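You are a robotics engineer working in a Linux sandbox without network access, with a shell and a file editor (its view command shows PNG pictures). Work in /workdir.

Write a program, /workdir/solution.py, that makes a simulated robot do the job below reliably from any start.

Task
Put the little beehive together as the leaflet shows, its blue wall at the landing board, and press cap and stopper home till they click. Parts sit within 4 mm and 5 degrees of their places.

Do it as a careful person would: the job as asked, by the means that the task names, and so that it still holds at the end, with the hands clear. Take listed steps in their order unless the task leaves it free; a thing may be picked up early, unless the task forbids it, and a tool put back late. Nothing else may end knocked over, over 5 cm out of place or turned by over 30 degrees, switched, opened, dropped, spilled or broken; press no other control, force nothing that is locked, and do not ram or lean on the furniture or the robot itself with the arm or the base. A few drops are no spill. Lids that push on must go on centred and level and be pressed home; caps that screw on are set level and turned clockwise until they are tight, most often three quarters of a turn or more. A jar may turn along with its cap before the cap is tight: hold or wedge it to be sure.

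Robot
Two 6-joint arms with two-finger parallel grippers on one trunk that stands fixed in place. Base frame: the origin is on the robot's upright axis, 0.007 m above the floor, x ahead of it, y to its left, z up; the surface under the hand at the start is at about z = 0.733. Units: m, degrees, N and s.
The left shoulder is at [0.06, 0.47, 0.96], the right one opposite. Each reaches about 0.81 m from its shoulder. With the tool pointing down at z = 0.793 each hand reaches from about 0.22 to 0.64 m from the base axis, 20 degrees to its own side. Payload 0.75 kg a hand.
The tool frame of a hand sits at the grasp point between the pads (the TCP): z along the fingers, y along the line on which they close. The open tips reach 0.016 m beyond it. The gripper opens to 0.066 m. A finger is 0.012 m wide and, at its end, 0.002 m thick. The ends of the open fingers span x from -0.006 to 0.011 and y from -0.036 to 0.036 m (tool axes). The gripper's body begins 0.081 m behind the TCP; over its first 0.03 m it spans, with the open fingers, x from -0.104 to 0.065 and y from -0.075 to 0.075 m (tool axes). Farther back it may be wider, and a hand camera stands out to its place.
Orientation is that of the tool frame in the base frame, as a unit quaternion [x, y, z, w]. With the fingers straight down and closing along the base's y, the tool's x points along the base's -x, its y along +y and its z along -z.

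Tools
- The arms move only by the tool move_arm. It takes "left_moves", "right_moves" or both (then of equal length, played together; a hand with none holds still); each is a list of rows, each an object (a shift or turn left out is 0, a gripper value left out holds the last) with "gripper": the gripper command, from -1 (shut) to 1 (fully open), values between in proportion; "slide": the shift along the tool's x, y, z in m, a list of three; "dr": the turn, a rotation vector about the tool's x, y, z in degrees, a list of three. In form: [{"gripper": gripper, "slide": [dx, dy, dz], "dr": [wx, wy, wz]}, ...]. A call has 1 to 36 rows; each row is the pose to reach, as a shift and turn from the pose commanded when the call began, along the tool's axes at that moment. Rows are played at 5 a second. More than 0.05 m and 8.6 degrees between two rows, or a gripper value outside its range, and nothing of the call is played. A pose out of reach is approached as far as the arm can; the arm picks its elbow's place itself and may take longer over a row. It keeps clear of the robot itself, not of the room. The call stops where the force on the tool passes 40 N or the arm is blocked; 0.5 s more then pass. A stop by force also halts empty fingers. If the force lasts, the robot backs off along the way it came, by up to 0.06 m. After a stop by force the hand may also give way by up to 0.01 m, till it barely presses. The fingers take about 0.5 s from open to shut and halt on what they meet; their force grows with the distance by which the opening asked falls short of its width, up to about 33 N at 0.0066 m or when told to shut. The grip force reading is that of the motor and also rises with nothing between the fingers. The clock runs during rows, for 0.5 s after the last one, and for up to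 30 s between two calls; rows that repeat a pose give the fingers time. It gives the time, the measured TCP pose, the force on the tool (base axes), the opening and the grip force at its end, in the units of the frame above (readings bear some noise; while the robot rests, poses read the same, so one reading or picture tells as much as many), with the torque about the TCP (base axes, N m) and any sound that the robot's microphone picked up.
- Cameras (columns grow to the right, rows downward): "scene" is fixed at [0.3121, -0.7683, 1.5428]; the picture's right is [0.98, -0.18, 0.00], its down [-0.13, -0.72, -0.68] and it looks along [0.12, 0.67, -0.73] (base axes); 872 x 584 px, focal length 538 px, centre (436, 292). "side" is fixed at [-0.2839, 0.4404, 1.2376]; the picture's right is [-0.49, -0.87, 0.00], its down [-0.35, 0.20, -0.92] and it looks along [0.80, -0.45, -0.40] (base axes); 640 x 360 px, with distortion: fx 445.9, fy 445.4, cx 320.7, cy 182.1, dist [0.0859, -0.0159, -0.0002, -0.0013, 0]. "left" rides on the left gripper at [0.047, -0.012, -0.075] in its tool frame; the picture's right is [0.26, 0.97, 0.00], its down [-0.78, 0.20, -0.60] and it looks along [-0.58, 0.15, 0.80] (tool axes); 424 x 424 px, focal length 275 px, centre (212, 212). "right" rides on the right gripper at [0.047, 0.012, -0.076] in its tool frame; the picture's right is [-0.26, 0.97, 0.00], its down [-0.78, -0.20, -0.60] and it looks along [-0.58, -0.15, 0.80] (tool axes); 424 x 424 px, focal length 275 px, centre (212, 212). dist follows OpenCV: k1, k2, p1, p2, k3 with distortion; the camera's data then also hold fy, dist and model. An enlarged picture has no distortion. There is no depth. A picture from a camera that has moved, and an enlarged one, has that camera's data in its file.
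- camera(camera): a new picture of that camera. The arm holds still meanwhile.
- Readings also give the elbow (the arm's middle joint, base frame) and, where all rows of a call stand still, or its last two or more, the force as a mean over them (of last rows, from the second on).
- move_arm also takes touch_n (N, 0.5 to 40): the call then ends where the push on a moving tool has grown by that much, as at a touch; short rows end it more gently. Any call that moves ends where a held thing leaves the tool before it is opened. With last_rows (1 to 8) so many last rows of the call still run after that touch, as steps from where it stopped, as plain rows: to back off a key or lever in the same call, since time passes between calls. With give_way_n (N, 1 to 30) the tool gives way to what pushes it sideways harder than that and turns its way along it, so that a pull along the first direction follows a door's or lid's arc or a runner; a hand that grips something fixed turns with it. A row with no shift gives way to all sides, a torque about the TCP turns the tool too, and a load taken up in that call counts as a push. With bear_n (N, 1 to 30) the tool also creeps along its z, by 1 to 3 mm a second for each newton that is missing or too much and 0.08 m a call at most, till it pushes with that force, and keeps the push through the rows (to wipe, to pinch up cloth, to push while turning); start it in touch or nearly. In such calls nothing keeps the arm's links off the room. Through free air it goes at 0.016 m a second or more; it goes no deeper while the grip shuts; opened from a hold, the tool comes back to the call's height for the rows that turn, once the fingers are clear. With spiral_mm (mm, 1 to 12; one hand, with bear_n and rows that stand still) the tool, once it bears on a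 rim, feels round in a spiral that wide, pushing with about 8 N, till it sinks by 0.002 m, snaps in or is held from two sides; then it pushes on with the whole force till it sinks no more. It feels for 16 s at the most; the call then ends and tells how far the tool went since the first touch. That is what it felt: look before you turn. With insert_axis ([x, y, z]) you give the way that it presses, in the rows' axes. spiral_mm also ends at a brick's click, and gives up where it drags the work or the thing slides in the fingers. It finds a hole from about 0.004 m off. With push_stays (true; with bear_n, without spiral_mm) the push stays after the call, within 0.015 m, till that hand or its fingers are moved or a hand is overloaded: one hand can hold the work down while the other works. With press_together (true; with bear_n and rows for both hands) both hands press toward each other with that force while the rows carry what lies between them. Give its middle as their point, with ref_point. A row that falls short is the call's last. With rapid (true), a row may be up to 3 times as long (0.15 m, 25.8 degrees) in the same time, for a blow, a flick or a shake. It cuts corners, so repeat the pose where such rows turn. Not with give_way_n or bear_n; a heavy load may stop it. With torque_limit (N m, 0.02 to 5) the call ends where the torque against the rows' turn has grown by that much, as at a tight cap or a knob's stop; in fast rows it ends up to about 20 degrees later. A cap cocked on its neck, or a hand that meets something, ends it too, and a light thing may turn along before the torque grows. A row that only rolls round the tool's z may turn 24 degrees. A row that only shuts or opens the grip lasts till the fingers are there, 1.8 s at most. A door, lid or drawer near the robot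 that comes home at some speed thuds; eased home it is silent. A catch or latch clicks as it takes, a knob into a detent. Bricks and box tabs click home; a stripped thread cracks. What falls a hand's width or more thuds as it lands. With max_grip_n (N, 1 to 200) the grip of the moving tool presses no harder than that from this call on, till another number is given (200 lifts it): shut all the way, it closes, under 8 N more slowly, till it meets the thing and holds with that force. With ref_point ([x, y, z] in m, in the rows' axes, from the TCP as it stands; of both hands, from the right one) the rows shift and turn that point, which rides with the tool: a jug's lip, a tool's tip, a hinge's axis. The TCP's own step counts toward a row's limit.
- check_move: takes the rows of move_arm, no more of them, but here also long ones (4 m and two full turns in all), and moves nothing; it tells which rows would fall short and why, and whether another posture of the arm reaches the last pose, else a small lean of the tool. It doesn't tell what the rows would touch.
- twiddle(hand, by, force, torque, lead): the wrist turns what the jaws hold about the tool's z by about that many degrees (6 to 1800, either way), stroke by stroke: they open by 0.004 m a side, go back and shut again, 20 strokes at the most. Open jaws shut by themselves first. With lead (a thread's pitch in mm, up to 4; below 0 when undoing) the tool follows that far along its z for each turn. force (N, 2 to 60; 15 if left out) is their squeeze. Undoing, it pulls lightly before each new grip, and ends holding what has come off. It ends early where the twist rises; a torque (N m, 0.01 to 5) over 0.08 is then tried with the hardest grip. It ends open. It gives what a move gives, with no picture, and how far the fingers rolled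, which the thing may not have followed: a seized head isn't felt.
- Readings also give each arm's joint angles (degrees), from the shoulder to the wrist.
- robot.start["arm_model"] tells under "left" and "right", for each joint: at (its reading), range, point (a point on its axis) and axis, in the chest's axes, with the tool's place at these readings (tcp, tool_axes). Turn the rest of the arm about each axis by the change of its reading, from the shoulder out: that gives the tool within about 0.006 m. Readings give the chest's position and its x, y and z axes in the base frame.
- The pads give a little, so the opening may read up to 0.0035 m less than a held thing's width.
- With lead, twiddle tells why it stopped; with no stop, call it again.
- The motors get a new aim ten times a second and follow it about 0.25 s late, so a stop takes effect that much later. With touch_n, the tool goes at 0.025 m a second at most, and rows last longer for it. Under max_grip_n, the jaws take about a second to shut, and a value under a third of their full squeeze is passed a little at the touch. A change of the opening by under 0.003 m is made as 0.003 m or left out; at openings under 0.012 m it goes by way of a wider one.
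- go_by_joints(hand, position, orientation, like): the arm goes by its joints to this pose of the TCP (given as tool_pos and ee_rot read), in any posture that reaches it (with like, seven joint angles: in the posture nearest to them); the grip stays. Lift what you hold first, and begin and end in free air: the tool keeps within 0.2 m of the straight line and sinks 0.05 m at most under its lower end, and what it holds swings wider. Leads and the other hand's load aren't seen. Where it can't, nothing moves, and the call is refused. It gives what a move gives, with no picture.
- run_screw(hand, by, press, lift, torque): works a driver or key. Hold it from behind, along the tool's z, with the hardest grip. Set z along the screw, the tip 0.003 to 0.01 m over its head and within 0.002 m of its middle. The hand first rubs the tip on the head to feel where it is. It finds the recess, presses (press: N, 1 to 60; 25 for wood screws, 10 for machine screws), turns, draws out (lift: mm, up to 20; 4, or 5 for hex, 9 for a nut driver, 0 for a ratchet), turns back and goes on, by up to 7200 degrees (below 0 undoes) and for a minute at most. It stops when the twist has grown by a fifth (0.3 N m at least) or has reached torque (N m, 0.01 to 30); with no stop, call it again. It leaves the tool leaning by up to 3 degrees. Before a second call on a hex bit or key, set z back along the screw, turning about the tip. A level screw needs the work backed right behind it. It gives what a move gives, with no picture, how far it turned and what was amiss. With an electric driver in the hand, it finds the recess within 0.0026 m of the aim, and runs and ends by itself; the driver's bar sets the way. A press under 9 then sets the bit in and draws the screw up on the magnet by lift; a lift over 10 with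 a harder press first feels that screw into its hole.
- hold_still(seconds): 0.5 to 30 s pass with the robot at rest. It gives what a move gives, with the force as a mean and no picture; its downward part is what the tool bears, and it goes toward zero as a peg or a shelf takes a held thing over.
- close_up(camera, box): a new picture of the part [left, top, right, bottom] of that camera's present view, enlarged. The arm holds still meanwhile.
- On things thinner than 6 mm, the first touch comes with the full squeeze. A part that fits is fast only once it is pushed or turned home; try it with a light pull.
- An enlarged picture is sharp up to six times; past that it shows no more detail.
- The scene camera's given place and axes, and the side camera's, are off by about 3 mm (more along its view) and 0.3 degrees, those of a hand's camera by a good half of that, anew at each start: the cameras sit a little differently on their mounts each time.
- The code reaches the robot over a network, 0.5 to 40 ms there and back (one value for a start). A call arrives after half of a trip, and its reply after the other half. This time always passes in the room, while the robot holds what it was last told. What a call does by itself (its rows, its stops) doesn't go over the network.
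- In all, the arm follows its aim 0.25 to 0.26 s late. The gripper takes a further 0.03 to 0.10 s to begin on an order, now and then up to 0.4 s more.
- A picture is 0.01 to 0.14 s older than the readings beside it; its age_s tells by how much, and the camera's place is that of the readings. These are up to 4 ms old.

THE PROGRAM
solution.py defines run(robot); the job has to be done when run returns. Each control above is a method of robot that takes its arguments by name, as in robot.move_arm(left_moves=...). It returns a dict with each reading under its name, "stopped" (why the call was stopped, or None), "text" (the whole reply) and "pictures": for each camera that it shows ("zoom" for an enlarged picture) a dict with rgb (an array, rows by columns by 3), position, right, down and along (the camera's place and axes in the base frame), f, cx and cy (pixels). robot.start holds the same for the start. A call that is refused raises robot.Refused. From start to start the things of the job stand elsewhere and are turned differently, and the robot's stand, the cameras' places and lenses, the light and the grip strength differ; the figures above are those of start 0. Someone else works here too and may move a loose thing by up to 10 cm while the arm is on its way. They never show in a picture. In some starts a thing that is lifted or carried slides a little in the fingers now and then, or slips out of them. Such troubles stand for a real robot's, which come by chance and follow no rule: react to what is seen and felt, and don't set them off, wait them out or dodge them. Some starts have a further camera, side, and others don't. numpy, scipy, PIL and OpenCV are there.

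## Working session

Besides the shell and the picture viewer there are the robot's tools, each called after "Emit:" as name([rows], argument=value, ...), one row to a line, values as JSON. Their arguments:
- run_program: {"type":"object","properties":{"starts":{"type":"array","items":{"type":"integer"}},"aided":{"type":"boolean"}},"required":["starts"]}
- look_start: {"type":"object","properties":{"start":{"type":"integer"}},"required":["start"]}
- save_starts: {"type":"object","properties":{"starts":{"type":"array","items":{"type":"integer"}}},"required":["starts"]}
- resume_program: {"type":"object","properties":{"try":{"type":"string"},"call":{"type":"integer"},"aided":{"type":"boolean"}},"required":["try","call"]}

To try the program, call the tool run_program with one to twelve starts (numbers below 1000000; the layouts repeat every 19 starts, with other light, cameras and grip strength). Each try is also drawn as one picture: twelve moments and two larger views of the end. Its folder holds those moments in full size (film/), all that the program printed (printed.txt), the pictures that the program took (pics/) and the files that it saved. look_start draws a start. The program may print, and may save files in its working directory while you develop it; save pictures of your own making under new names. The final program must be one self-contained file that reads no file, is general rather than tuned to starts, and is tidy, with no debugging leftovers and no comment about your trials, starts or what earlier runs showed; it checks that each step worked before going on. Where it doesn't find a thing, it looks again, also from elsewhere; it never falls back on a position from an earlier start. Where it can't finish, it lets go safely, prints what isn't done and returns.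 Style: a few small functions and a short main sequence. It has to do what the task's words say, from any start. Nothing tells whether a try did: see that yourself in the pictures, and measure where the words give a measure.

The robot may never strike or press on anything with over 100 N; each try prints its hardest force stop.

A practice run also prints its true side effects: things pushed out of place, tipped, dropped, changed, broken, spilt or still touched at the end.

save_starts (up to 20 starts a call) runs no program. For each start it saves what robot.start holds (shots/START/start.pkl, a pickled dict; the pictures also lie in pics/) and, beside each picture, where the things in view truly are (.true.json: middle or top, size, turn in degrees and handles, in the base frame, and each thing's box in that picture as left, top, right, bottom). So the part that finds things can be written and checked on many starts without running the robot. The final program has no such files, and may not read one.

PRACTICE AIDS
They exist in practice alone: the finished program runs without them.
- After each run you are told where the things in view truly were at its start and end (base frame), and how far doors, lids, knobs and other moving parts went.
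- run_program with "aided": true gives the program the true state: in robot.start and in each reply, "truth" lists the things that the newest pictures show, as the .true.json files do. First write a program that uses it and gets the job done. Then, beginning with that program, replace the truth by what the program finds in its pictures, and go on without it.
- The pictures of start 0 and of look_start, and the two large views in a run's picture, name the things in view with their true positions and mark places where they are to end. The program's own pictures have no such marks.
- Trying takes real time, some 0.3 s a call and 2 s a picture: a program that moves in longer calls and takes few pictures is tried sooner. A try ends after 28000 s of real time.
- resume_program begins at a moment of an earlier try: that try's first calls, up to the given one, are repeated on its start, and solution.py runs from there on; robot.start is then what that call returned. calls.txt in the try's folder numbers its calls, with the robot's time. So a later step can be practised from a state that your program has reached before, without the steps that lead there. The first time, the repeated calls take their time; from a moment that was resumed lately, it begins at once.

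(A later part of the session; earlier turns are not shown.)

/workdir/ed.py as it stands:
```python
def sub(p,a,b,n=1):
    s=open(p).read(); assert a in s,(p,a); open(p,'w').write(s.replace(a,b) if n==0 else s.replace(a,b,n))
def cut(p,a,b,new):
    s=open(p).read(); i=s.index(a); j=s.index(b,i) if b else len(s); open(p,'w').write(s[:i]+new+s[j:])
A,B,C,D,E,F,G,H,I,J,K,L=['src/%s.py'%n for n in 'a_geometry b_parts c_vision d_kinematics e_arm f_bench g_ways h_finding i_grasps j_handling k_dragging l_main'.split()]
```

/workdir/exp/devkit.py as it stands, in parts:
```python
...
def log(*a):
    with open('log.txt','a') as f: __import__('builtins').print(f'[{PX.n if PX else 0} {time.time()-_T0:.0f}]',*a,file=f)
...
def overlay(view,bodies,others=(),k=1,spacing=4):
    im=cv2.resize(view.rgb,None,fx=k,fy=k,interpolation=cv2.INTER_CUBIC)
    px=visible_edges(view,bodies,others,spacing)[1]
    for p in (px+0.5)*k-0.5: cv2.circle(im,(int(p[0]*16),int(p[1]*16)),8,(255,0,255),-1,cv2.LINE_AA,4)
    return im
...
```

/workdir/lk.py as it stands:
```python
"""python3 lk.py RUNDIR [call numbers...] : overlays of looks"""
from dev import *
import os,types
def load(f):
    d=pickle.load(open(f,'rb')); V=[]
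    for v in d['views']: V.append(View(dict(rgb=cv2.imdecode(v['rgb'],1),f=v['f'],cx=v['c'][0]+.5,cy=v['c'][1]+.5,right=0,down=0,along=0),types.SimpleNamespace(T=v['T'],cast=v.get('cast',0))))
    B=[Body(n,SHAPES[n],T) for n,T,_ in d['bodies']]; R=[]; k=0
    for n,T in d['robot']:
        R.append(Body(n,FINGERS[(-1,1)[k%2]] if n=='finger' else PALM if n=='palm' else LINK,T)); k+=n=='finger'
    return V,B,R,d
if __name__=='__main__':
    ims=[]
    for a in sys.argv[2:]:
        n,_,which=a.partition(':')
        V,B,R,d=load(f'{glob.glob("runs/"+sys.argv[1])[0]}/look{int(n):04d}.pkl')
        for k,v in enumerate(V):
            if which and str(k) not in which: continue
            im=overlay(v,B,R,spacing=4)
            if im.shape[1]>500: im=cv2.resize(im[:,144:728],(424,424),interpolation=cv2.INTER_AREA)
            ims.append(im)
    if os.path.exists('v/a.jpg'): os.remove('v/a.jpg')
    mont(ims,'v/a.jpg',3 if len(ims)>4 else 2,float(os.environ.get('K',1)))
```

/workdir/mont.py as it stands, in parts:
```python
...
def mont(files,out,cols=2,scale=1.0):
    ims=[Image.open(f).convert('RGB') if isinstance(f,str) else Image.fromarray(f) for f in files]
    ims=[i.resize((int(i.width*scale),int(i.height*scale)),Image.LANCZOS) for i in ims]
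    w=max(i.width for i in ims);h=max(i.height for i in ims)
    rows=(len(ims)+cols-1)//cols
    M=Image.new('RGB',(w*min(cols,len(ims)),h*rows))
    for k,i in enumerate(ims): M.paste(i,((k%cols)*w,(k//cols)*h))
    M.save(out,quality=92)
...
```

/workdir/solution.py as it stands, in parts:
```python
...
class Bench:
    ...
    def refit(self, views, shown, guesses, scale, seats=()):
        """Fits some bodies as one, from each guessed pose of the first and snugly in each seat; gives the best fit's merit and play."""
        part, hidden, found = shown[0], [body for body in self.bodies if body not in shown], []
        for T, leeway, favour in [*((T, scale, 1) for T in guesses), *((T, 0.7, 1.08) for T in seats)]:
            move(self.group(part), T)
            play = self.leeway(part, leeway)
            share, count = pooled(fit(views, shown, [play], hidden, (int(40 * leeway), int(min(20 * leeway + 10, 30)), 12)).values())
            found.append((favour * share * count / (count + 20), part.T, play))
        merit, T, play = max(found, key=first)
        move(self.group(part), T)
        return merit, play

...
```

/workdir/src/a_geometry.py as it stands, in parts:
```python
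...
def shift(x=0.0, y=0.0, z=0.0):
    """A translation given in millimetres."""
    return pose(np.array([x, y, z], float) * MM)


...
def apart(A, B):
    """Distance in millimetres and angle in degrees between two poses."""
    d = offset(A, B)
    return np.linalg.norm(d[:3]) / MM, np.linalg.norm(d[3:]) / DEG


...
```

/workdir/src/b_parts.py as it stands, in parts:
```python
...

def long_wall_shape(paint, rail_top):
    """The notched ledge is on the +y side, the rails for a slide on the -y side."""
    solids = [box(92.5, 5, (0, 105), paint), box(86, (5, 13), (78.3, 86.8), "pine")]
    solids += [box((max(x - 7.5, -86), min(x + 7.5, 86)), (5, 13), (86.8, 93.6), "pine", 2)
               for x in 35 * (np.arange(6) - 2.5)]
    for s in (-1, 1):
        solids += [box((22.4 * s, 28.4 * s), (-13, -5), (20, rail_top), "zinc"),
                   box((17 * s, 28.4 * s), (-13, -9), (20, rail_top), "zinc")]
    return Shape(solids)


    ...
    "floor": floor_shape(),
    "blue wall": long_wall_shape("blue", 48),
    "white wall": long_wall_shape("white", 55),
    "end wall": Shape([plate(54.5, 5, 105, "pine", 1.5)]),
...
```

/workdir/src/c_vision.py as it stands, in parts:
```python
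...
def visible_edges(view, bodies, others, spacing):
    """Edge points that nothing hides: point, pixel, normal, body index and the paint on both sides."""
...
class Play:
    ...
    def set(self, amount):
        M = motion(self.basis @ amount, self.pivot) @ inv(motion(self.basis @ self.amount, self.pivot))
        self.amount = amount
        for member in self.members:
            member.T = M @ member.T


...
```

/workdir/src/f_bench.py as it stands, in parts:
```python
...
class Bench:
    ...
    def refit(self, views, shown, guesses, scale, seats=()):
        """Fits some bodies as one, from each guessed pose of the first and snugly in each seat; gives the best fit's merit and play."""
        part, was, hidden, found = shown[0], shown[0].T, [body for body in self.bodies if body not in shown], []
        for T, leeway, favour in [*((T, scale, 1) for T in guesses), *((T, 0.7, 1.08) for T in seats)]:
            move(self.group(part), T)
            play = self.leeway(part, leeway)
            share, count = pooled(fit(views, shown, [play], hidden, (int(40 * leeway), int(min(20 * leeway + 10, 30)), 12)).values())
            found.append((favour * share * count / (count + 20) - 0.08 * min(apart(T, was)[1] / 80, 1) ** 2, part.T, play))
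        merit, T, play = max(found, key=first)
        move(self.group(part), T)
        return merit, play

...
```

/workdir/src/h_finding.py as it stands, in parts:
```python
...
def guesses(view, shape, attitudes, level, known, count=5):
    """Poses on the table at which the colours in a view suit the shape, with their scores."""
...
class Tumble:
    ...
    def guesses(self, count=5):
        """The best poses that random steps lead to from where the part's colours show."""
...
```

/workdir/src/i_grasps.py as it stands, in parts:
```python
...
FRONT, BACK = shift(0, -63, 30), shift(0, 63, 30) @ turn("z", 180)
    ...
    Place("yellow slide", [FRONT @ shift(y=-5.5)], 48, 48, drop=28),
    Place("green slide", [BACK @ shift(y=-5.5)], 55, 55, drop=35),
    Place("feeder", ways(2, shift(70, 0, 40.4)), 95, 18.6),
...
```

View /workdir/v/a.jpg

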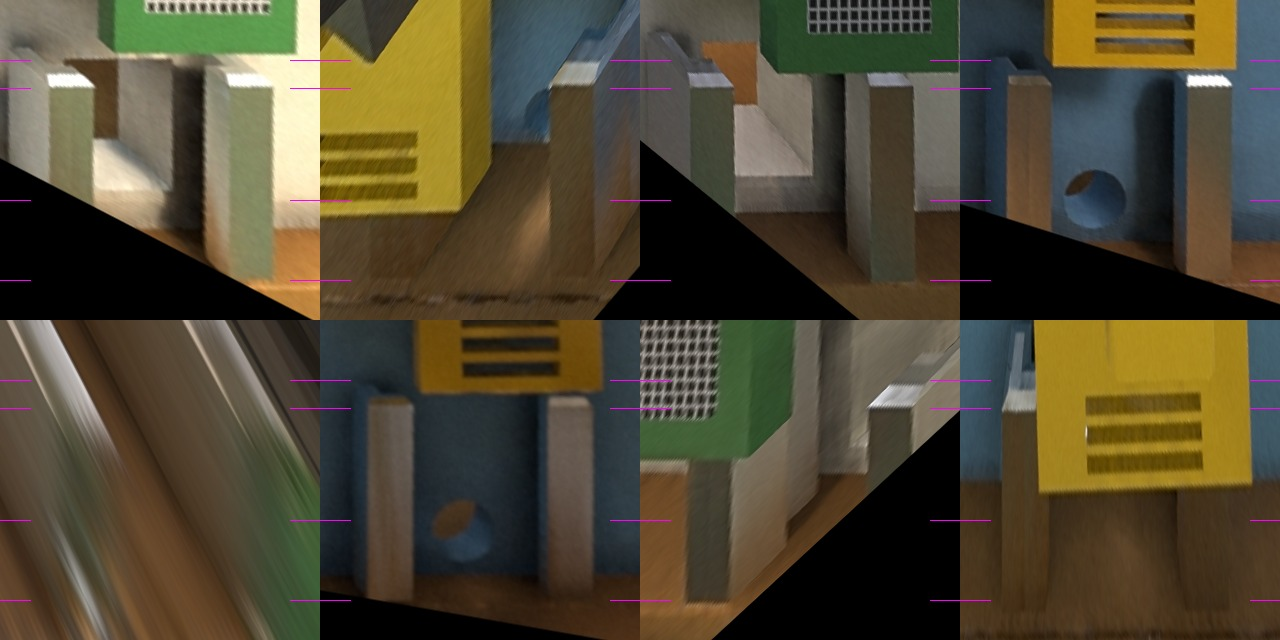

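```bash
cd /workdir && export OMP_NUM_THREADS=1 OPENBLAS_NUM_THREADS=1; cat > /tmp/p.py <<'E'
from ed import *
sub(B,'def long_wall_shape(paint, rail_top):','def long_wall_shape(paint):')
sub(B,'(20, rail_top)','(1.1, 48.5)',0)
sub(B,'long_wall_shape("blue", 48)','long_wall_shape("blue")')
sub(B,'long_wall_shape("white", 55)','long_wall_shape("white")')
sub(I,'[BACK @ shift(y=-5.5)], 55, 55, drop=35','[BACK @ shift(y=-5.5)], 48, 48, drop=28')
E
PYTHONPATH=$PYTHONPATH:/workdir python3 /tmp/p.py; ./mk 2 5; cat > /tmp/e.py <<'E'
from sn import *
import lk,re
ims=[]
run='046_start168'
L=open(f'runs/{run}/log.txt').read().split('\n')
seen=set()
for i,l in enumerate(L):
    if 'SET_IN' in l:
        nm=re.search(r'SET_IN \w+ (.*?) at',l)[1]
        if nm in seen: continue
        seen.add(nm)
        n=[int(l[1:].split()[0]) for l in L[i:] if '] look' in l][0]
        V,B,R,d=lk.load(f'runs/{run}/look{n:04d}.pkl'); p=B[d['part']]
        v=max(V,key=lambda v:len(visible_edges(v,[p],[b for b in B if b is not p]+R,4)[0]))
        im=overlay(v,[p],[b for b in B if b is not p]+R,spacing=4)
        if im.shape[1]>500: im=cv2.resize(im[:,144:728],(424,424),interpolation=cv2.INTER_AREA)
        ims.append(im)
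mont(ims[:12],'v/a.jpg',4,1)
E
PYTHONPATH=$PYTHONPATH:/workdir python3 /tmp/e.py
```

```text
Still running in the background as job /tmp/bash_jobs.1000/805148a67889 (pid 4415).
```

```bash
cd /workdir; cat mk; ps aux | grep python | head; tail -3 /tmp/mock*2*/log.txt /tmp/mock*5/log.txt 2>/dev/null | cut -c1-200 | tail -30
```

```text
#!/bin/bash
# build dev version and run two mocks
export OMP_NUM_THREADS=1 OPENBLAS_NUM_THREADS=1; python3 build.py exp/devkit.py exp/go.py
python3 mock2.py ${1:-5} > /tmp/m1.txt 2>&1 & python3 mock2.py ${2:-12} > /tmp/m2.txt 2>&1; wait; tail -n 5 /tmp/m1.txt; tail -n 5 /tmp/m2.txt
agent     4448  0.0  0.0   4320  2608 ?        S    13:02   0:00 grep python
```

```bash
cd /workdir && export OMP_NUM_THREADS=1 OPENBLAS_NUM_THREADS=1; cat > /tmp/p.py <<'E'
from ed import *
sub(F,'part, was, hidden, found = shown[0], shown[0].T, [body','part, hidden, found = shown[0], [body')
sub(F,'apart(T, was)[1] / 80','apart(T, guesses[0])[1] / 80')
E
PYTHONPATH=$PYTHONPATH:/workdir python3 /tmp/p.py; timeout 400 ./mk 2 5; cat > /tmp/e.py <<'E'
from sn import *
import lk,re
ims=[]
run='046_start168'
L=open(f'runs/{run}/log.txt').read().split('\n')
seen=set()
for i,l in enumerate(L):
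    if 'SET_IN' in l:
        nm=re.search(r'SET_IN \w+ (.*?) at',l)[1]
        if nm in seen or nm=='blue wall': continue
        seen.add(nm)
        n=[int(l[1:].split()[0]) for l in L[i:] if '] look' in l][0]
        V,B,R,d=lk.load(f'runs/{run}/look{n:04d}.pkl'); p=B[d['part']]
        v=max(V,key=lambda v:len(visible_edges(v,[p],[b for b in B if b is not p]+R,4)[0]))
        im=overlay(v,[p],[b for b in B if b is not p]+R,spacing=4)
        if im.shape[1]>500: im=cv2.resize(im[:,144:728],(424,424),interpolation=cv2.INTER_AREA)
        ims.append(im)
mont(ims[:12],'v/a.jpg',4,1)
E
PYTHONPATH=$PYTHONPATH:/workdir python3 /tmp/e.py
```

```text
missing []
missing []
```

View /workdir/v/a.jpg

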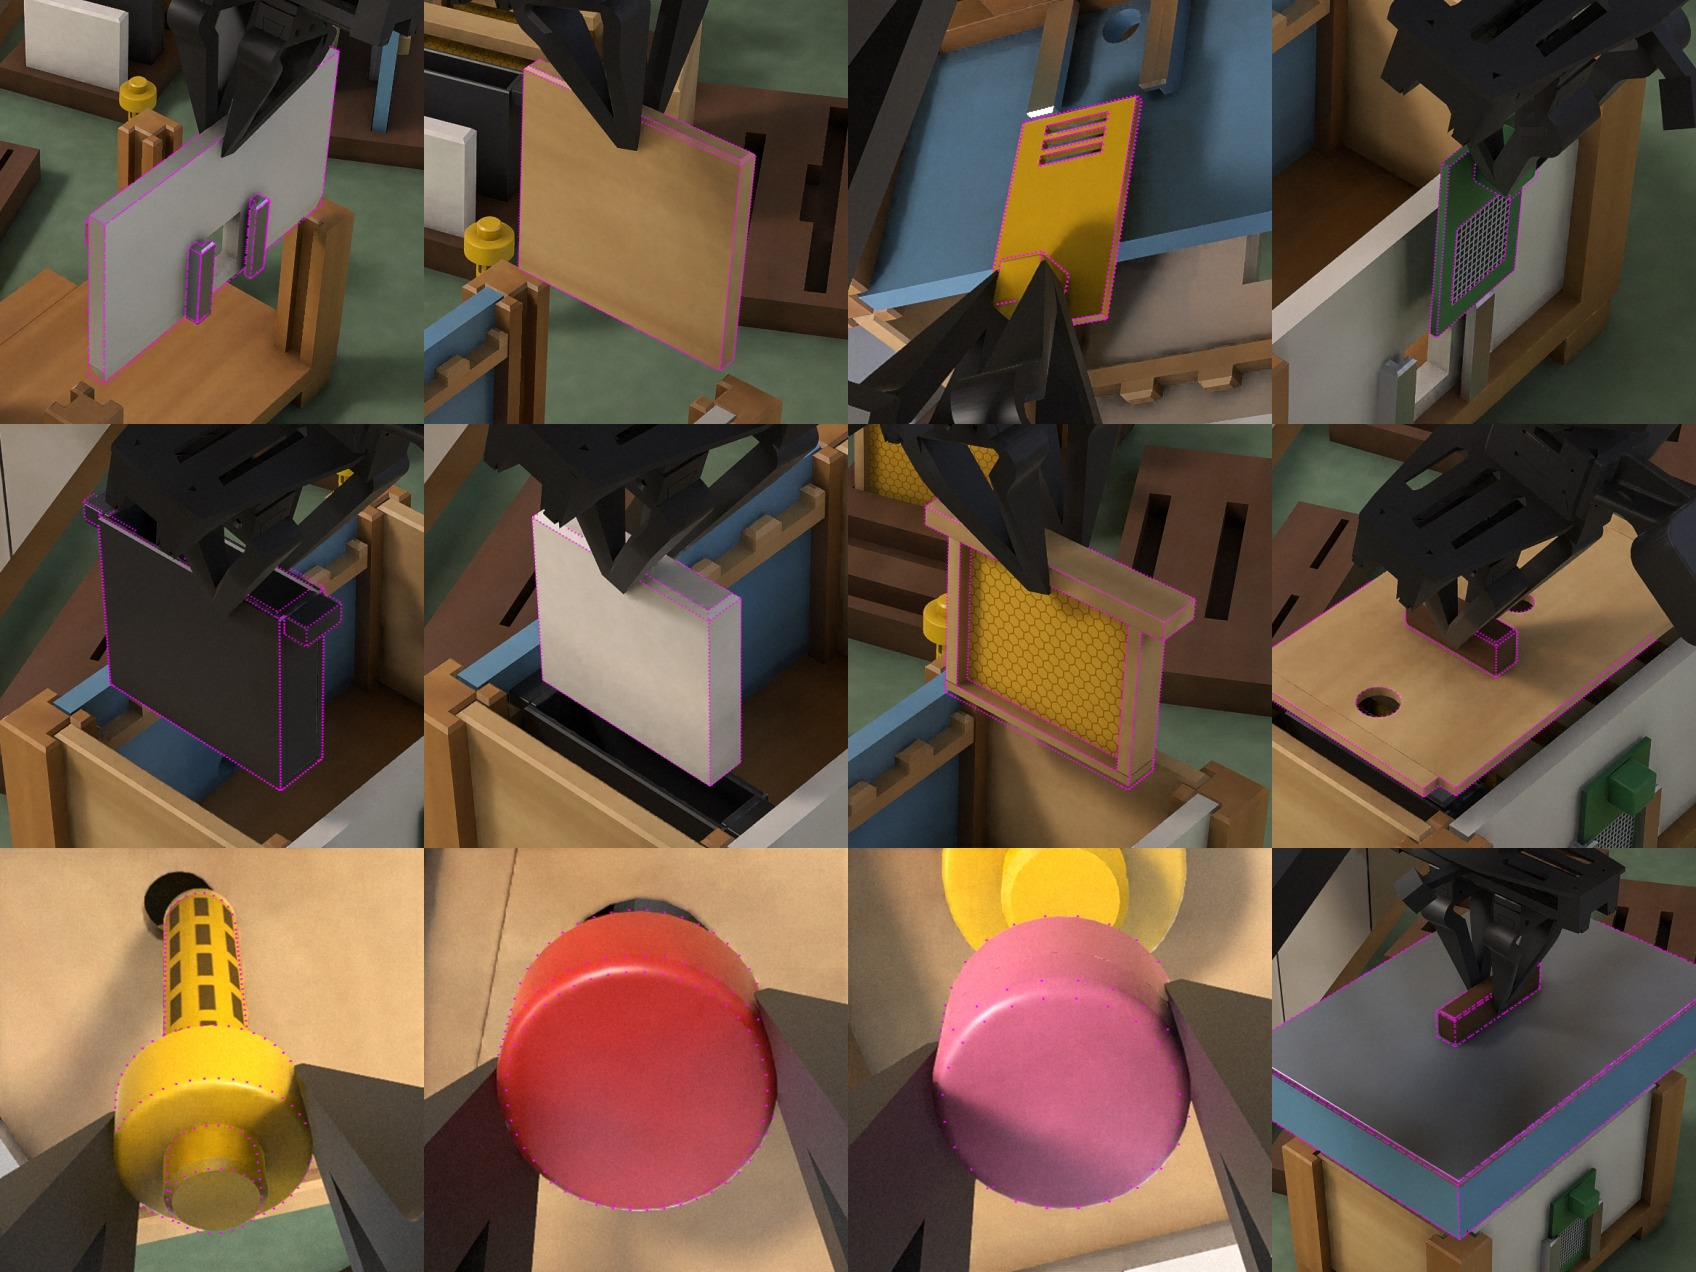

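Emit:
run_program(starts=[167,170,156,77], aided=true)

```text
start 167: the program ran to its end; ended at 1239 s after 1207 calls; force stops 0; side effects: none; picture: runs/047_start167/film.png
truly, at the start (base frame, m): hive floor middle [0.428, -0.224, 0.799], turned -105.0 degrees; blue front wall middle [0.523, 0.036, 0.79], turned -120.0 degrees; white back wall middle [0.567, 0.011, 0.79], turned -120.0 degrees; end wall middle [0.483, 0.058, 0.79], turned -120.0 degrees; end wall middle [0.446, 0.079, 0.79], turned -120.0 degrees; yellow entrance slide middle [0.187, -0.079, 0.734], turned -57.0 degrees; green vent slide middle [0.374, -0.459, 0.734], turned 89.0 degrees; comb frame middle [0.344, 0.193, 0.78], turned -104.0 degrees; comb frame middle [0.334, 0.151, 0.78], turned -104.0 degrees; comb frame middle [0.323, 0.108, 0.78], turned -104.0 degrees; comb frame middle [0.313, 0.065, 0.78], turned -104.0 degrees; black feeder middle [0.301, 0.02, 0.78], turned -104.0 degrees; sugar slab middle [0.29, -0.025, 0.775], turned -104.0 degrees; crown board middle [0.166, -0.518, 0.743], turned -103.0 degrees; queen cage middle [0.442, -0.399, 0.766], turned -74.0 degrees; hive roof middle [0.387, -0.621, 0.765], turned -14.0 degrees
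truly, at the end (base frame, m): hive floor middle [0.428, -0.224, 0.799], turned -105.0 degrees; blue front wall middle [0.38, -0.211, 0.814], turned -105.0 degrees; white back wall middle [0.502, -0.244, 0.814], turned 75.0 degrees; end wall middle [0.468, -0.13, 0.814], turned 165.0 degrees; end wall middle [0.415, -0.325, 0.814], turned 165.0 degrees; yellow entrance slide middle [0.366, -0.207, 0.801], turned -105.0 degrees; green vent slide middle [0.516, -0.247, 0.801], turned 75.0 degrees; comb frame middle [0.459, -0.16, 0.814], turned 75.0 degrees; comb frame middle [0.434, -0.261, 0.814], turned 75.0 degrees; comb frame middle [0.451, -0.193, 0.814], turned -105.0 degrees; comb frame middle [0.443, -0.227, 0.814], turned 74.0 degrees; black feeder middle [0.424, -0.294, 0.814], turned -105.0 degrees; sugar slab middle [0.423, -0.295, 0.813], turned -106.0 degrees; crown board middle [0.166, -0.518, 0.743], turned -103.0 degrees; queen cage middle [0.442, -0.399, 0.766], turned -74.0 degrees; hive roof middle [0.387, -0.621, 0.765], turned -14.0 degrees
the fingers do not get round the frame
the right hand falls short
the right hand falls short
the right hand falls short
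the right hand falls short
the right hand falls short
the right hand falls short
the right hand falls short
the right hand falls short
the right hand falls short
the right hand falls short
the right hand falls short
the right hand falls short
missing ['crown board', 'cage', 'stopper']

start 170: the program ran to its end; ended at 639 s after 675 calls; force stops 0; side effects: none; picture: runs/047_start170/film.png
truly, at the start (base frame, m): hive floor middle [0.546, -0.104, 0.807], turned -125.0 degrees; blue front wall middle [0.785, 0.129, 0.798], turned -115.0 degrees; white back wall middle [0.83, 0.108, 0.798], turned -115.0 degrees; end wall middle [0.743, 0.148, 0.798], turned -115.0 degrees; end wall middle [0.705, 0.166, 0.798], turned -115.0 degrees; yellow entrance slide middle [0.436, 0.137, 0.758], turned -15.0 degrees; green vent slide middle [0.509, 0.114, 0.743], turned -2.0 degrees; comb frame middle [0.675, 0.366, 0.788], turned -125.0 degrees; comb frame middle [0.649, 0.33, 0.788], turned -125.0 degrees; comb frame middle [0.624, 0.294, 0.788], turned -125.0 degrees; comb frame middle [0.599, 0.258, 0.788], turned -125.0 degrees; black feeder middle [0.571, 0.22, 0.788], turned -125.0 degrees; sugar slab middle [0.545, 0.182, 0.783], turned -125.0 degrees; crown board middle [0.229, -0.237, 0.751], turned -113.0 degrees; queen cage middle [0.395, 0.098, 0.774], turned -177.0 degrees; hive roof middle [0.397, -0.457, 0.773], turned -148.0 degrees
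truly, at the end (base frame, m): hive floor middle [0.437, -0.194, 0.807], turned -174.0 degrees; blue front wall middle [0.432, -0.145, 0.822], turned -174.0 degrees; white back wall middle [0.445, -0.27, 0.822], turned 6.0 degrees; end wall middle [0.539, -0.198, 0.822], turned -84.0 degrees; end wall middle [0.519, -0.026, 0.744], turned -56.0 degrees; yellow entrance slide middle [0.436, 0.137, 0.758], turned -15.0 degrees; green vent slide middle [0.509, 0.114, 0.743], turned -2.0 degrees; comb frame middle [0.675, 0.366, 0.788], turned -125.0 degrees; comb frame middle [0.649, 0.33, 0.788], turned -125.0 degrees; comb frame middle [0.624, 0.294, 0.788], turned -125.0 degrees; comb frame middle [0.599, 0.258, 0.788], turned -125.0 degrees; black feeder middle [0.571, 0.22, 0.788], turned -125.0 degrees; sugar slab middle [0.545, 0.182, 0.783], turned -125.0 degrees; crown board middle [0.229, -0.237, 0.751], turned -113.0 degrees; queen cage middle [0.395, 0.098, 0.774], turned -177.0 degrees; hive roof middle [0.397, -0.457, 0.773], turned -148.0 degrees
stopped in row 5 (left hand): the held thing left the tool; the commanded pose is now the 
the end wall is out of reach
the end wall is out of reach
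the end wall is out of reach
the end wall is out of reach
the end wall is out of reach
the end wall is out of reach
the end wall is out of reach
the end wall is out of reach
the end wall is out of reach
the end wall is out of reach
the end wall is out of reach
missing ['end wall', 'yellow slide', 'green slide']

start 156: the program ran to its end; ended at 1485 s after 1730 calls; force stops 0; side effects: none; picture: runs/047_start156/film.png
truly, at the start (base frame, m): hive floor middle [0.557, -0.064, 0.807], turned -86.0 degrees; blue front wall middle [0.606, 0.207, 0.798], turned -78.0 degrees; white back wall middle [0.655, 0.218, 0.798], turned -78.0 degrees; end wall middle [0.561, 0.197, 0.798], turned -78.0 degrees; end wall middle [0.52, 0.188, 0.798], turned -78.0 degrees; yellow entrance slide middle [0.451, -0.142, 0.743], turned 97.0 degrees; green vent slide middle [0.377, -0.229, 0.743], turned 148.0 degrees; comb frame middle [0.375, 0.353, 0.788], turned -86.0 degrees; comb frame middle [0.379, 0.309, 0.788], turned -86.0 degrees; comb frame middle [0.382, 0.265, 0.788], turned -86.0 degrees; comb frame middle [0.385, 0.222, 0.788], turned -86.0 degrees; black feeder middle [0.388, 0.175, 0.788], turned -86.0 degrees; sugar slab middle [0.391, 0.129, 0.784], turned -86.0 degrees; crown board middle [0.406, -0.41, 0.751], turned -90.0 degrees; queen cage middle [0.713, -0.127, 0.775], turned 139.0 degrees; hive roof middle [0.639, -0.433, 0.774], turned 169.0 degrees
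truly, at the end (base frame, m): hive floor middle [0.436, -0.367, 0.807], turned -84.0 degrees; blue front wall middle [0.387, -0.372, 0.822], turned -84.0 degrees; white back wall middle [0.512, -0.359, 0.822], turned 96.0 degrees; end wall middle [0.44, -0.265, 0.822], turned 6.0 degrees; end wall middle [0.46, -0.466, 0.822], turned 6.0 degrees; yellow entrance slide middle [0.372, -0.373, 0.809], turned -84.0 degrees; green vent slide middle [0.527, -0.358, 0.809], turned 96.0 degrees; comb frame middle [0.451, -0.366, 0.822], turned -84.0 degrees; comb frame middle [0.447, -0.33, 0.822], turned -84.0 degrees; comb frame middle [0.453, -0.4, 0.822], turned -84.0 degrees; comb frame middle [0.442, -0.296, 0.822], turned -84.0 degrees; black feeder middle [0.456, -0.435, 0.822], turned -84.0 degrees; sugar slab middle [0.459, -0.435, 0.822], turned -84.0 degrees; crown board middle [0.45, -0.366, 0.876], turned -85.0 degrees; queen cage middle [0.449, -0.349, 0.853], turned -9.0 degrees; hive roof middle [0.45, -0.365, 0.897], turned 95.0 degrees
the floor is not where it was
the end wall has shifted in the fingers
the end wall has shifted in the fingers
missing []

start 77: the program ran to its end; ended at 1448 s after 1648 calls; force stops 0; side effects: none; picture: runs/047_start77/film.png
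truly, at the start (base frame, m): hive floor middle [0.557, -0.117, 0.798], turned -131.0 degrees; blue front wall middle [0.731, 0.097, 0.789], turned -115.0 degrees; white back wall middle [0.777, 0.076, 0.789], turned -115.0 degrees; end wall middle [0.69, 0.117, 0.789], turned -115.0 degrees; end wall middle [0.652, 0.134, 0.789], turned -115.0 degrees; yellow entrance slide middle [0.221, -0.15, 0.734], turned 18.0 degrees; green vent slide middle [0.367, -0.139, 0.734], turned 153.0 degrees; comb frame middle [0.554, 0.302, 0.779], turned -115.0 degrees; comb frame middle [0.535, 0.262, 0.779], turned -115.0 degrees; comb frame middle [0.517, 0.222, 0.779], turned -115.0 degrees; comb frame middle [0.499, 0.182, 0.779], turned -115.0 degrees; black feeder middle [0.479, 0.139, 0.779], turned -115.0 degrees; sugar slab middle [0.46, 0.098, 0.774], turned -115.0 degrees; crown board middle [0.162, -0.333, 0.742], turned -142.0 degrees; queen cage middle [0.417, -0.058, 0.765], turned 120.0 degrees; hive roof middle [0.374, -0.369, 0.764], turned -122.0 degrees
truly, at the end (base frame, m): hive floor middle [0.411, -0.338, 0.798], turned -148.0 degrees; blue front wall middle [0.384, -0.295, 0.813], turned -148.0 degrees; white back wall middle [0.452, -0.402, 0.813], turned 32.0 degrees; end wall middle [0.503, -0.294, 0.813], turned -58.0 degrees; end wall middle [0.333, -0.403, 0.813], turned -58.0 degrees; yellow entrance slide middle [0.376, -0.283, 0.8], turned -148.0 degrees; green vent slide middle [0.46, -0.414, 0.8], turned 32.0 degrees; comb frame middle [0.478, -0.31, 0.813], turned -147.0 degrees; comb frame middle [0.388, -0.368, 0.813], turned 33.0 degrees; comb frame middle [0.448, -0.329, 0.813], turned -147.0 degrees; comb frame middle [0.418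, -0.348, 0.813], turned 33.0 degrees; black feeder middle [0.359, -0.385, 0.813], turned -147.0 degrees; sugar slab middle [0.36, -0.384, 0.812], turned -147.0 degrees; crown board middle [0.162, -0.333, 0.742], turned -142.0 degrees; queen cage middle [0.417, -0.058, 0.765], turned 120.0 degrees; hive roof middle [0.319, -0.595, 0.764], turned 163.0 degrees
the fingers do not get round the floor
the yellow slide has shifted in the fingers
the feeder has shifted in the fingers
the crown board is out of reach
the crown board is out of reach
the crown board is out of reach
the crown board is out of reach
the crown board is out of reach
the crown board is out of reach
the crown board is out of reach
the crown board is out of reach
the crown board is out of reach
the crown board is out of reach
the crown board is out of reach
the crown board is out of reach
the fingers do not get round the wall rack
missing ['crown board', 'cage', 'stopper']
```

```bash
cd /workdir && export OMP_NUM_THREADS=1 OPENBLAS_NUM_THREADS=1; grep -B6 -m2 "falls short" runs/047_start167/log.txt | cut -c1-420; grep -A8 "TOUCH_TOP yellow" runs/047_start167/log.txt | cut -c1-160; grep "SNAP FILL 12" runs/047_start77/log.txt | head -2;  ./ev 047_start170 8 | head -30
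```

```text
[1057 980] look frame 0.42/391 moved [-1.8  0.6  0.2 -0.2  0.5  0. ] 3 views all 0.42 cpu 1.0
[1059 982] look frame 0.39/337 moved [ 0.   0.1 -0.1 -0.1 -0.1 -0.1] 2 views all 0.42 cpu 0.7
[1059 982]    SEATED frame [ 0.2 -0.1 -0.2] [-0.5 -0.  -0.2] False
[1059 982] SNAP FILL 12 crown board call 1059 clock 898.1
[1060 985] TOUCH_TOP crown board [-0.3  0.1 -0.9]
[1061 989] move_arm ["right hand out of reach, approached as far as the arm can: row 33 (row 33: the arm would meet the robot's body; short by 0.005 m and 0.0 degrees)"]
[1061 989] PRINT the right hand falls short
[1061 989] RECOVER
[1071 999] look floor 0.36/2534 moved [-0.2  0.3  0.1  0.   0.  -0.1] 5 views all 0.39 cpu 1.0
[1073 1001] look cage 0.00/0 moved [-0.  0.  0.  0.  0.  0.] 2 views all 0.46 cpu 0.5
[1073 1001] SNAP FILL 12 crown board call 1073 clock 926.2
[1073 1002] TOUCH_TOP crown board [-0.3  0.1 -0.9]
[1075 1008] move_arm ["right hand out of reach, approached as far as the arm can: row 10 (row 10: the arm would meet the robot's body; short by 0.009 m and 4.0 degrees)"]
[1075 1008] PRINT the right hand falls short
[386 359] TOUCH_TOP yellow slide [-0.3  0.  -0.9]
[393 368] look yellow slide 0.41/520 moved [-0.  -0.3  1.8  0.4 -6.3  1. ] 4 views all 0.45 cpu 0.4
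[397 370] settle right 4 calls miss 0.44 [-0.4 -0.2  0.5 -0.2 -0.2  0. ]
[399 373]    hauled [ 2.1  0.  -7. ] read [-5.2 -5.9  2.8] gap 0.0 short [-5.7  5.   8.4  0.6  0.3  0.3]
[407 384] look yellow slide 0.37/308 moved [-98.5   1.    0.4   0.4  -2.1  -6.6] 4 views all 0.38 cpu 1.5
[410 386] look yellow slide 0.45/440 moved [-0.4 -0.3 -0.2  0.2  0.2 -0.4] 3 views all 0.40 cpu 0.4
[411 391] TOUCH_TOP yellow slide [-0.5  0.2 -0.9]
[417 398] look yellow slide 0.42/527 moved [ 0.1  0.  -0.   0.1 -0.2 -0.1] 4 views all 0.42 cpu 0.4
[420 399] settle right 3 calls miss 0.92 [-1.2  0.3  0.5  0.3  0.1  0.2]
[422 402]    hauled [ 2.  -0.6 -7. ] read [-5.3 -4.8  2.3] gap 0.0 short [-6.2  4.   6.1  0.5  0.9  0.7]
[430 411] look yellow slide 0.39/361 moved [-60.5  19.7   0.1  -0.4  -0.7  -1.5] 4 views all 0.36 cpu 1.1
[433 412] look yellow slide 0.48/469 moved [ 0.   0.2 -0.1  0.3  0.4 -0.2] 3 views all 0.40 cpu 0.3
[434 417] TOUCH_TOP yellow slide [-0.3  0.1 -0.9]
[440 424] look yellow slide 0.45/548 moved [ 0.1  0.3  0.2  0.2  0.3 -0.1] 4 views all 0.44 cpu 0.4
[442 425] settle right 2 calls miss 0.64 [-0.2 -0.6 -0.7 -0.1  0.1  0.3]
[444 427]    hauled [ 2.  -0.6 -7. ] read [-6.  -5.8  3.6] gap 0.0 short [-4.9  4.3  6.2  0.6  0.5  0.5]
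[451 433] look yellow slide 0.37/346 moved [-53.1  17.9   0.3   0.1  -0.3 -10.8] 4 views all 0.40 cpu 1.2
[454 435] look yellow slide 0.42/483 moved [ 0.  -0.  -0.5 -0.4  0.7 -0.3] 3 views all 0.43 cpu 0.4
[459 439] look yellow slide 0.42/473 moved [ 0.1 -0.2 -0.1 -0.1  0.1 -0.1] 4 views all 0.40 cpu 0.5
[459 440] PINCH left yellow slide lean -10 at [-0.3 -5.5 68. ] z [-0.  -1.   0.3] y [ 1.  -0.   0.2] 44.0 q [-67.4  64.8  44.5 -27.5  79.9 117.5]
[464 446] look yellow slide 0.50/253 moved [ 0.2 -0.6 -1.5 -0.  -0.   0.2] left [-0.   0.4 -1.3  0.1 -0.1 -0.2] 3 views all 0.45 cpu 0.3
[1289 1390] SNAP FILL 12 crown board call 1289 clock 1161.3
[1296 1399] SNAP FILL 12 crown board call 1296 clock 1173.9
[552] look end wall 0.45/356 moved [ 0.3 0.1 -0.7 0.2 0. -0. ] right [-0.2 -0.5 -0.2 -0.3 -0.2 -0.2] 5 views all 0.44
[556] look end wall 0.45/334 moved [-0.1 -0.1 -0.1 -0.1 0. -0. ] 3 views all 0.40
[556] settle left 0 calls miss 0.60 [-1. -3.9 -1.6 -0.1 -0. -0.3]
[557] settle left 0 calls miss 0.89 [-0. -0.1 -1.3 0.1 0.2 -0.1]
[558] SEIZE left gap 9.0
[563] look wall rack 0.37/968 moved [ 0.2 -0.3 -0. 0. 0. 0. ] 4 views all 0.40
[565] look end wall 0.50/308 moved [-0.3 -0.2 0.1 0.1 0.2 -0.1] 2 views all 0.40
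[566] move_arm ['stopped in row 5 (left hand): the held thing left the tool; the commanded pose is now the measured one']
[566] PRINT stopped in row 5 (left hand): the held thing left the tool; the commanded pose is now the measured one
[566] RECOVER
[574] look floor 0.40/1284 moved [ 0.2 0.6 0.1 0. 0. -0. ] 4 views all 0.41
[583] SNAP FILL 3 end wall call 583 clock 557.2
[586] look end wall 0.52/726 moved [ 0.3 -0.4 -1.1 0.1 -0.2 0.1] 3 views all 0.50
[586] PRINT the end wall is out of reach
[586] RECOVER
[591] look floor 0.44/1227 moved [0.1 0.2 0. 0. 0. 0. ] 4 views all 0.44
[591] SNAP FILL 3 end wall call 591 clock 568.1
[594] look end wall 0.57/675 moved [0.1 0.3 0.1 0.2 0.3 0.1] 3 views all 0.52
[594] PRINT the end wall is out of reach
[594] RECOVER
[597] look floor 0.42/990 moved [0.3 0.2 0. 0. 0. 0. ] 3 views all 0.42
[597] SNAP FILL 3 end wall call 597 clock 568.1
[600] look end wall 0.55/671 moved [0.2 0.2 0. 0.1 0.2 0.1] 3 views all 0.52
[600] PRINT the end wall is out of reach
[600] RECOVER
[603] look floor 0.43/990 moved [0.3 0.2 0. 0. 0. 0. ] 3 views all 0.43
[603] SNAP FILL 3 end wall call 603 clock 568.1
[606] look end wall 0.56/671 moved [ 0.3 0.2 -0. 0.1 0.3 0.1] 3 views all 0.52
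[606] PRINT the end wall is out of reach
[606] RECOVER
```

```bash
cd /workdir && ls -d runs/03[4569]_* runs/04[02-7]_* | wc -l; for d in runs/03[14569]_* runs/04[02-7]_*; do awk -v d=$d '/PINCH/{p=$5" "$6} /SEIZE/{s=substr($1,2); n++} /PRINT.*left the tool|PRINT.*has fallen/{printf "%s %s +%d (lift %d)\n", substr(d,6), p, substr($1,2)-s, n}' $d/log.txt; done | sed 's/ lean//'; cat runs/03[4569]_*/log.txt runs/04[02-7]_*/log.txt | grep -c SEIZE; grep -l "meet the robot's body" runs/0*/log.txt
```

```text
67
031_start128 yellow slide +1 (lift 2)
031_start128 feeder +9 (lift 22)
034_start120 green slide +14 (lift 12)
035_start122 roof +40 (lift 2)
035_start124 slab +1 (lift 18)
036_start132 floor +121 (lift 0)
036_start133 feeder +24 (lift 19)
036_start135 green slide +1 (lift 17)
039_start129 yellow slide +27 (lift 13)
039_start132 floor +125 (lift 0)
039_start132 end wall +229 (lift 0)
039_start134 blue wall +10 (lift 4)
042_start145 green slide +511 (lift 13)
044_start152 feeder +26 (lift 19)
044_start155 slab +1 (lift 16)
044_start156 frame +12 (lift 26)
045_start163 blue wall +1 (lift 8)
045_start163 wall rack +132 (lift 39)
045_start163 wall rack +203 (lift 39)
045_start163 wall rack +258 (lift 39)
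045_start163 wall rack +319 (lift 39)
046_start170 white wall +1 (lift 1)
047_start170 end wall +8 (lift 7)
1734
runs/042_start145/log.txt
runs/047_start167/log.txt
```

```bash
cd /workdir && wc -l src/*.py
```

```text
   189 src/a_geometry.py
   123 src/b_parts.py
   226 src/c_vision.py
   139 src/d_kinematics.py
   225 src/e_arm.py
   238 src/f_bench.py
    81 src/g_ways.py
   375 src/h_finding.py
   247 src/i_grasps.py
   288 src/j_handling.py
   525 src/k_dragging.py
    82 src/l_main.py
  2738 total
```

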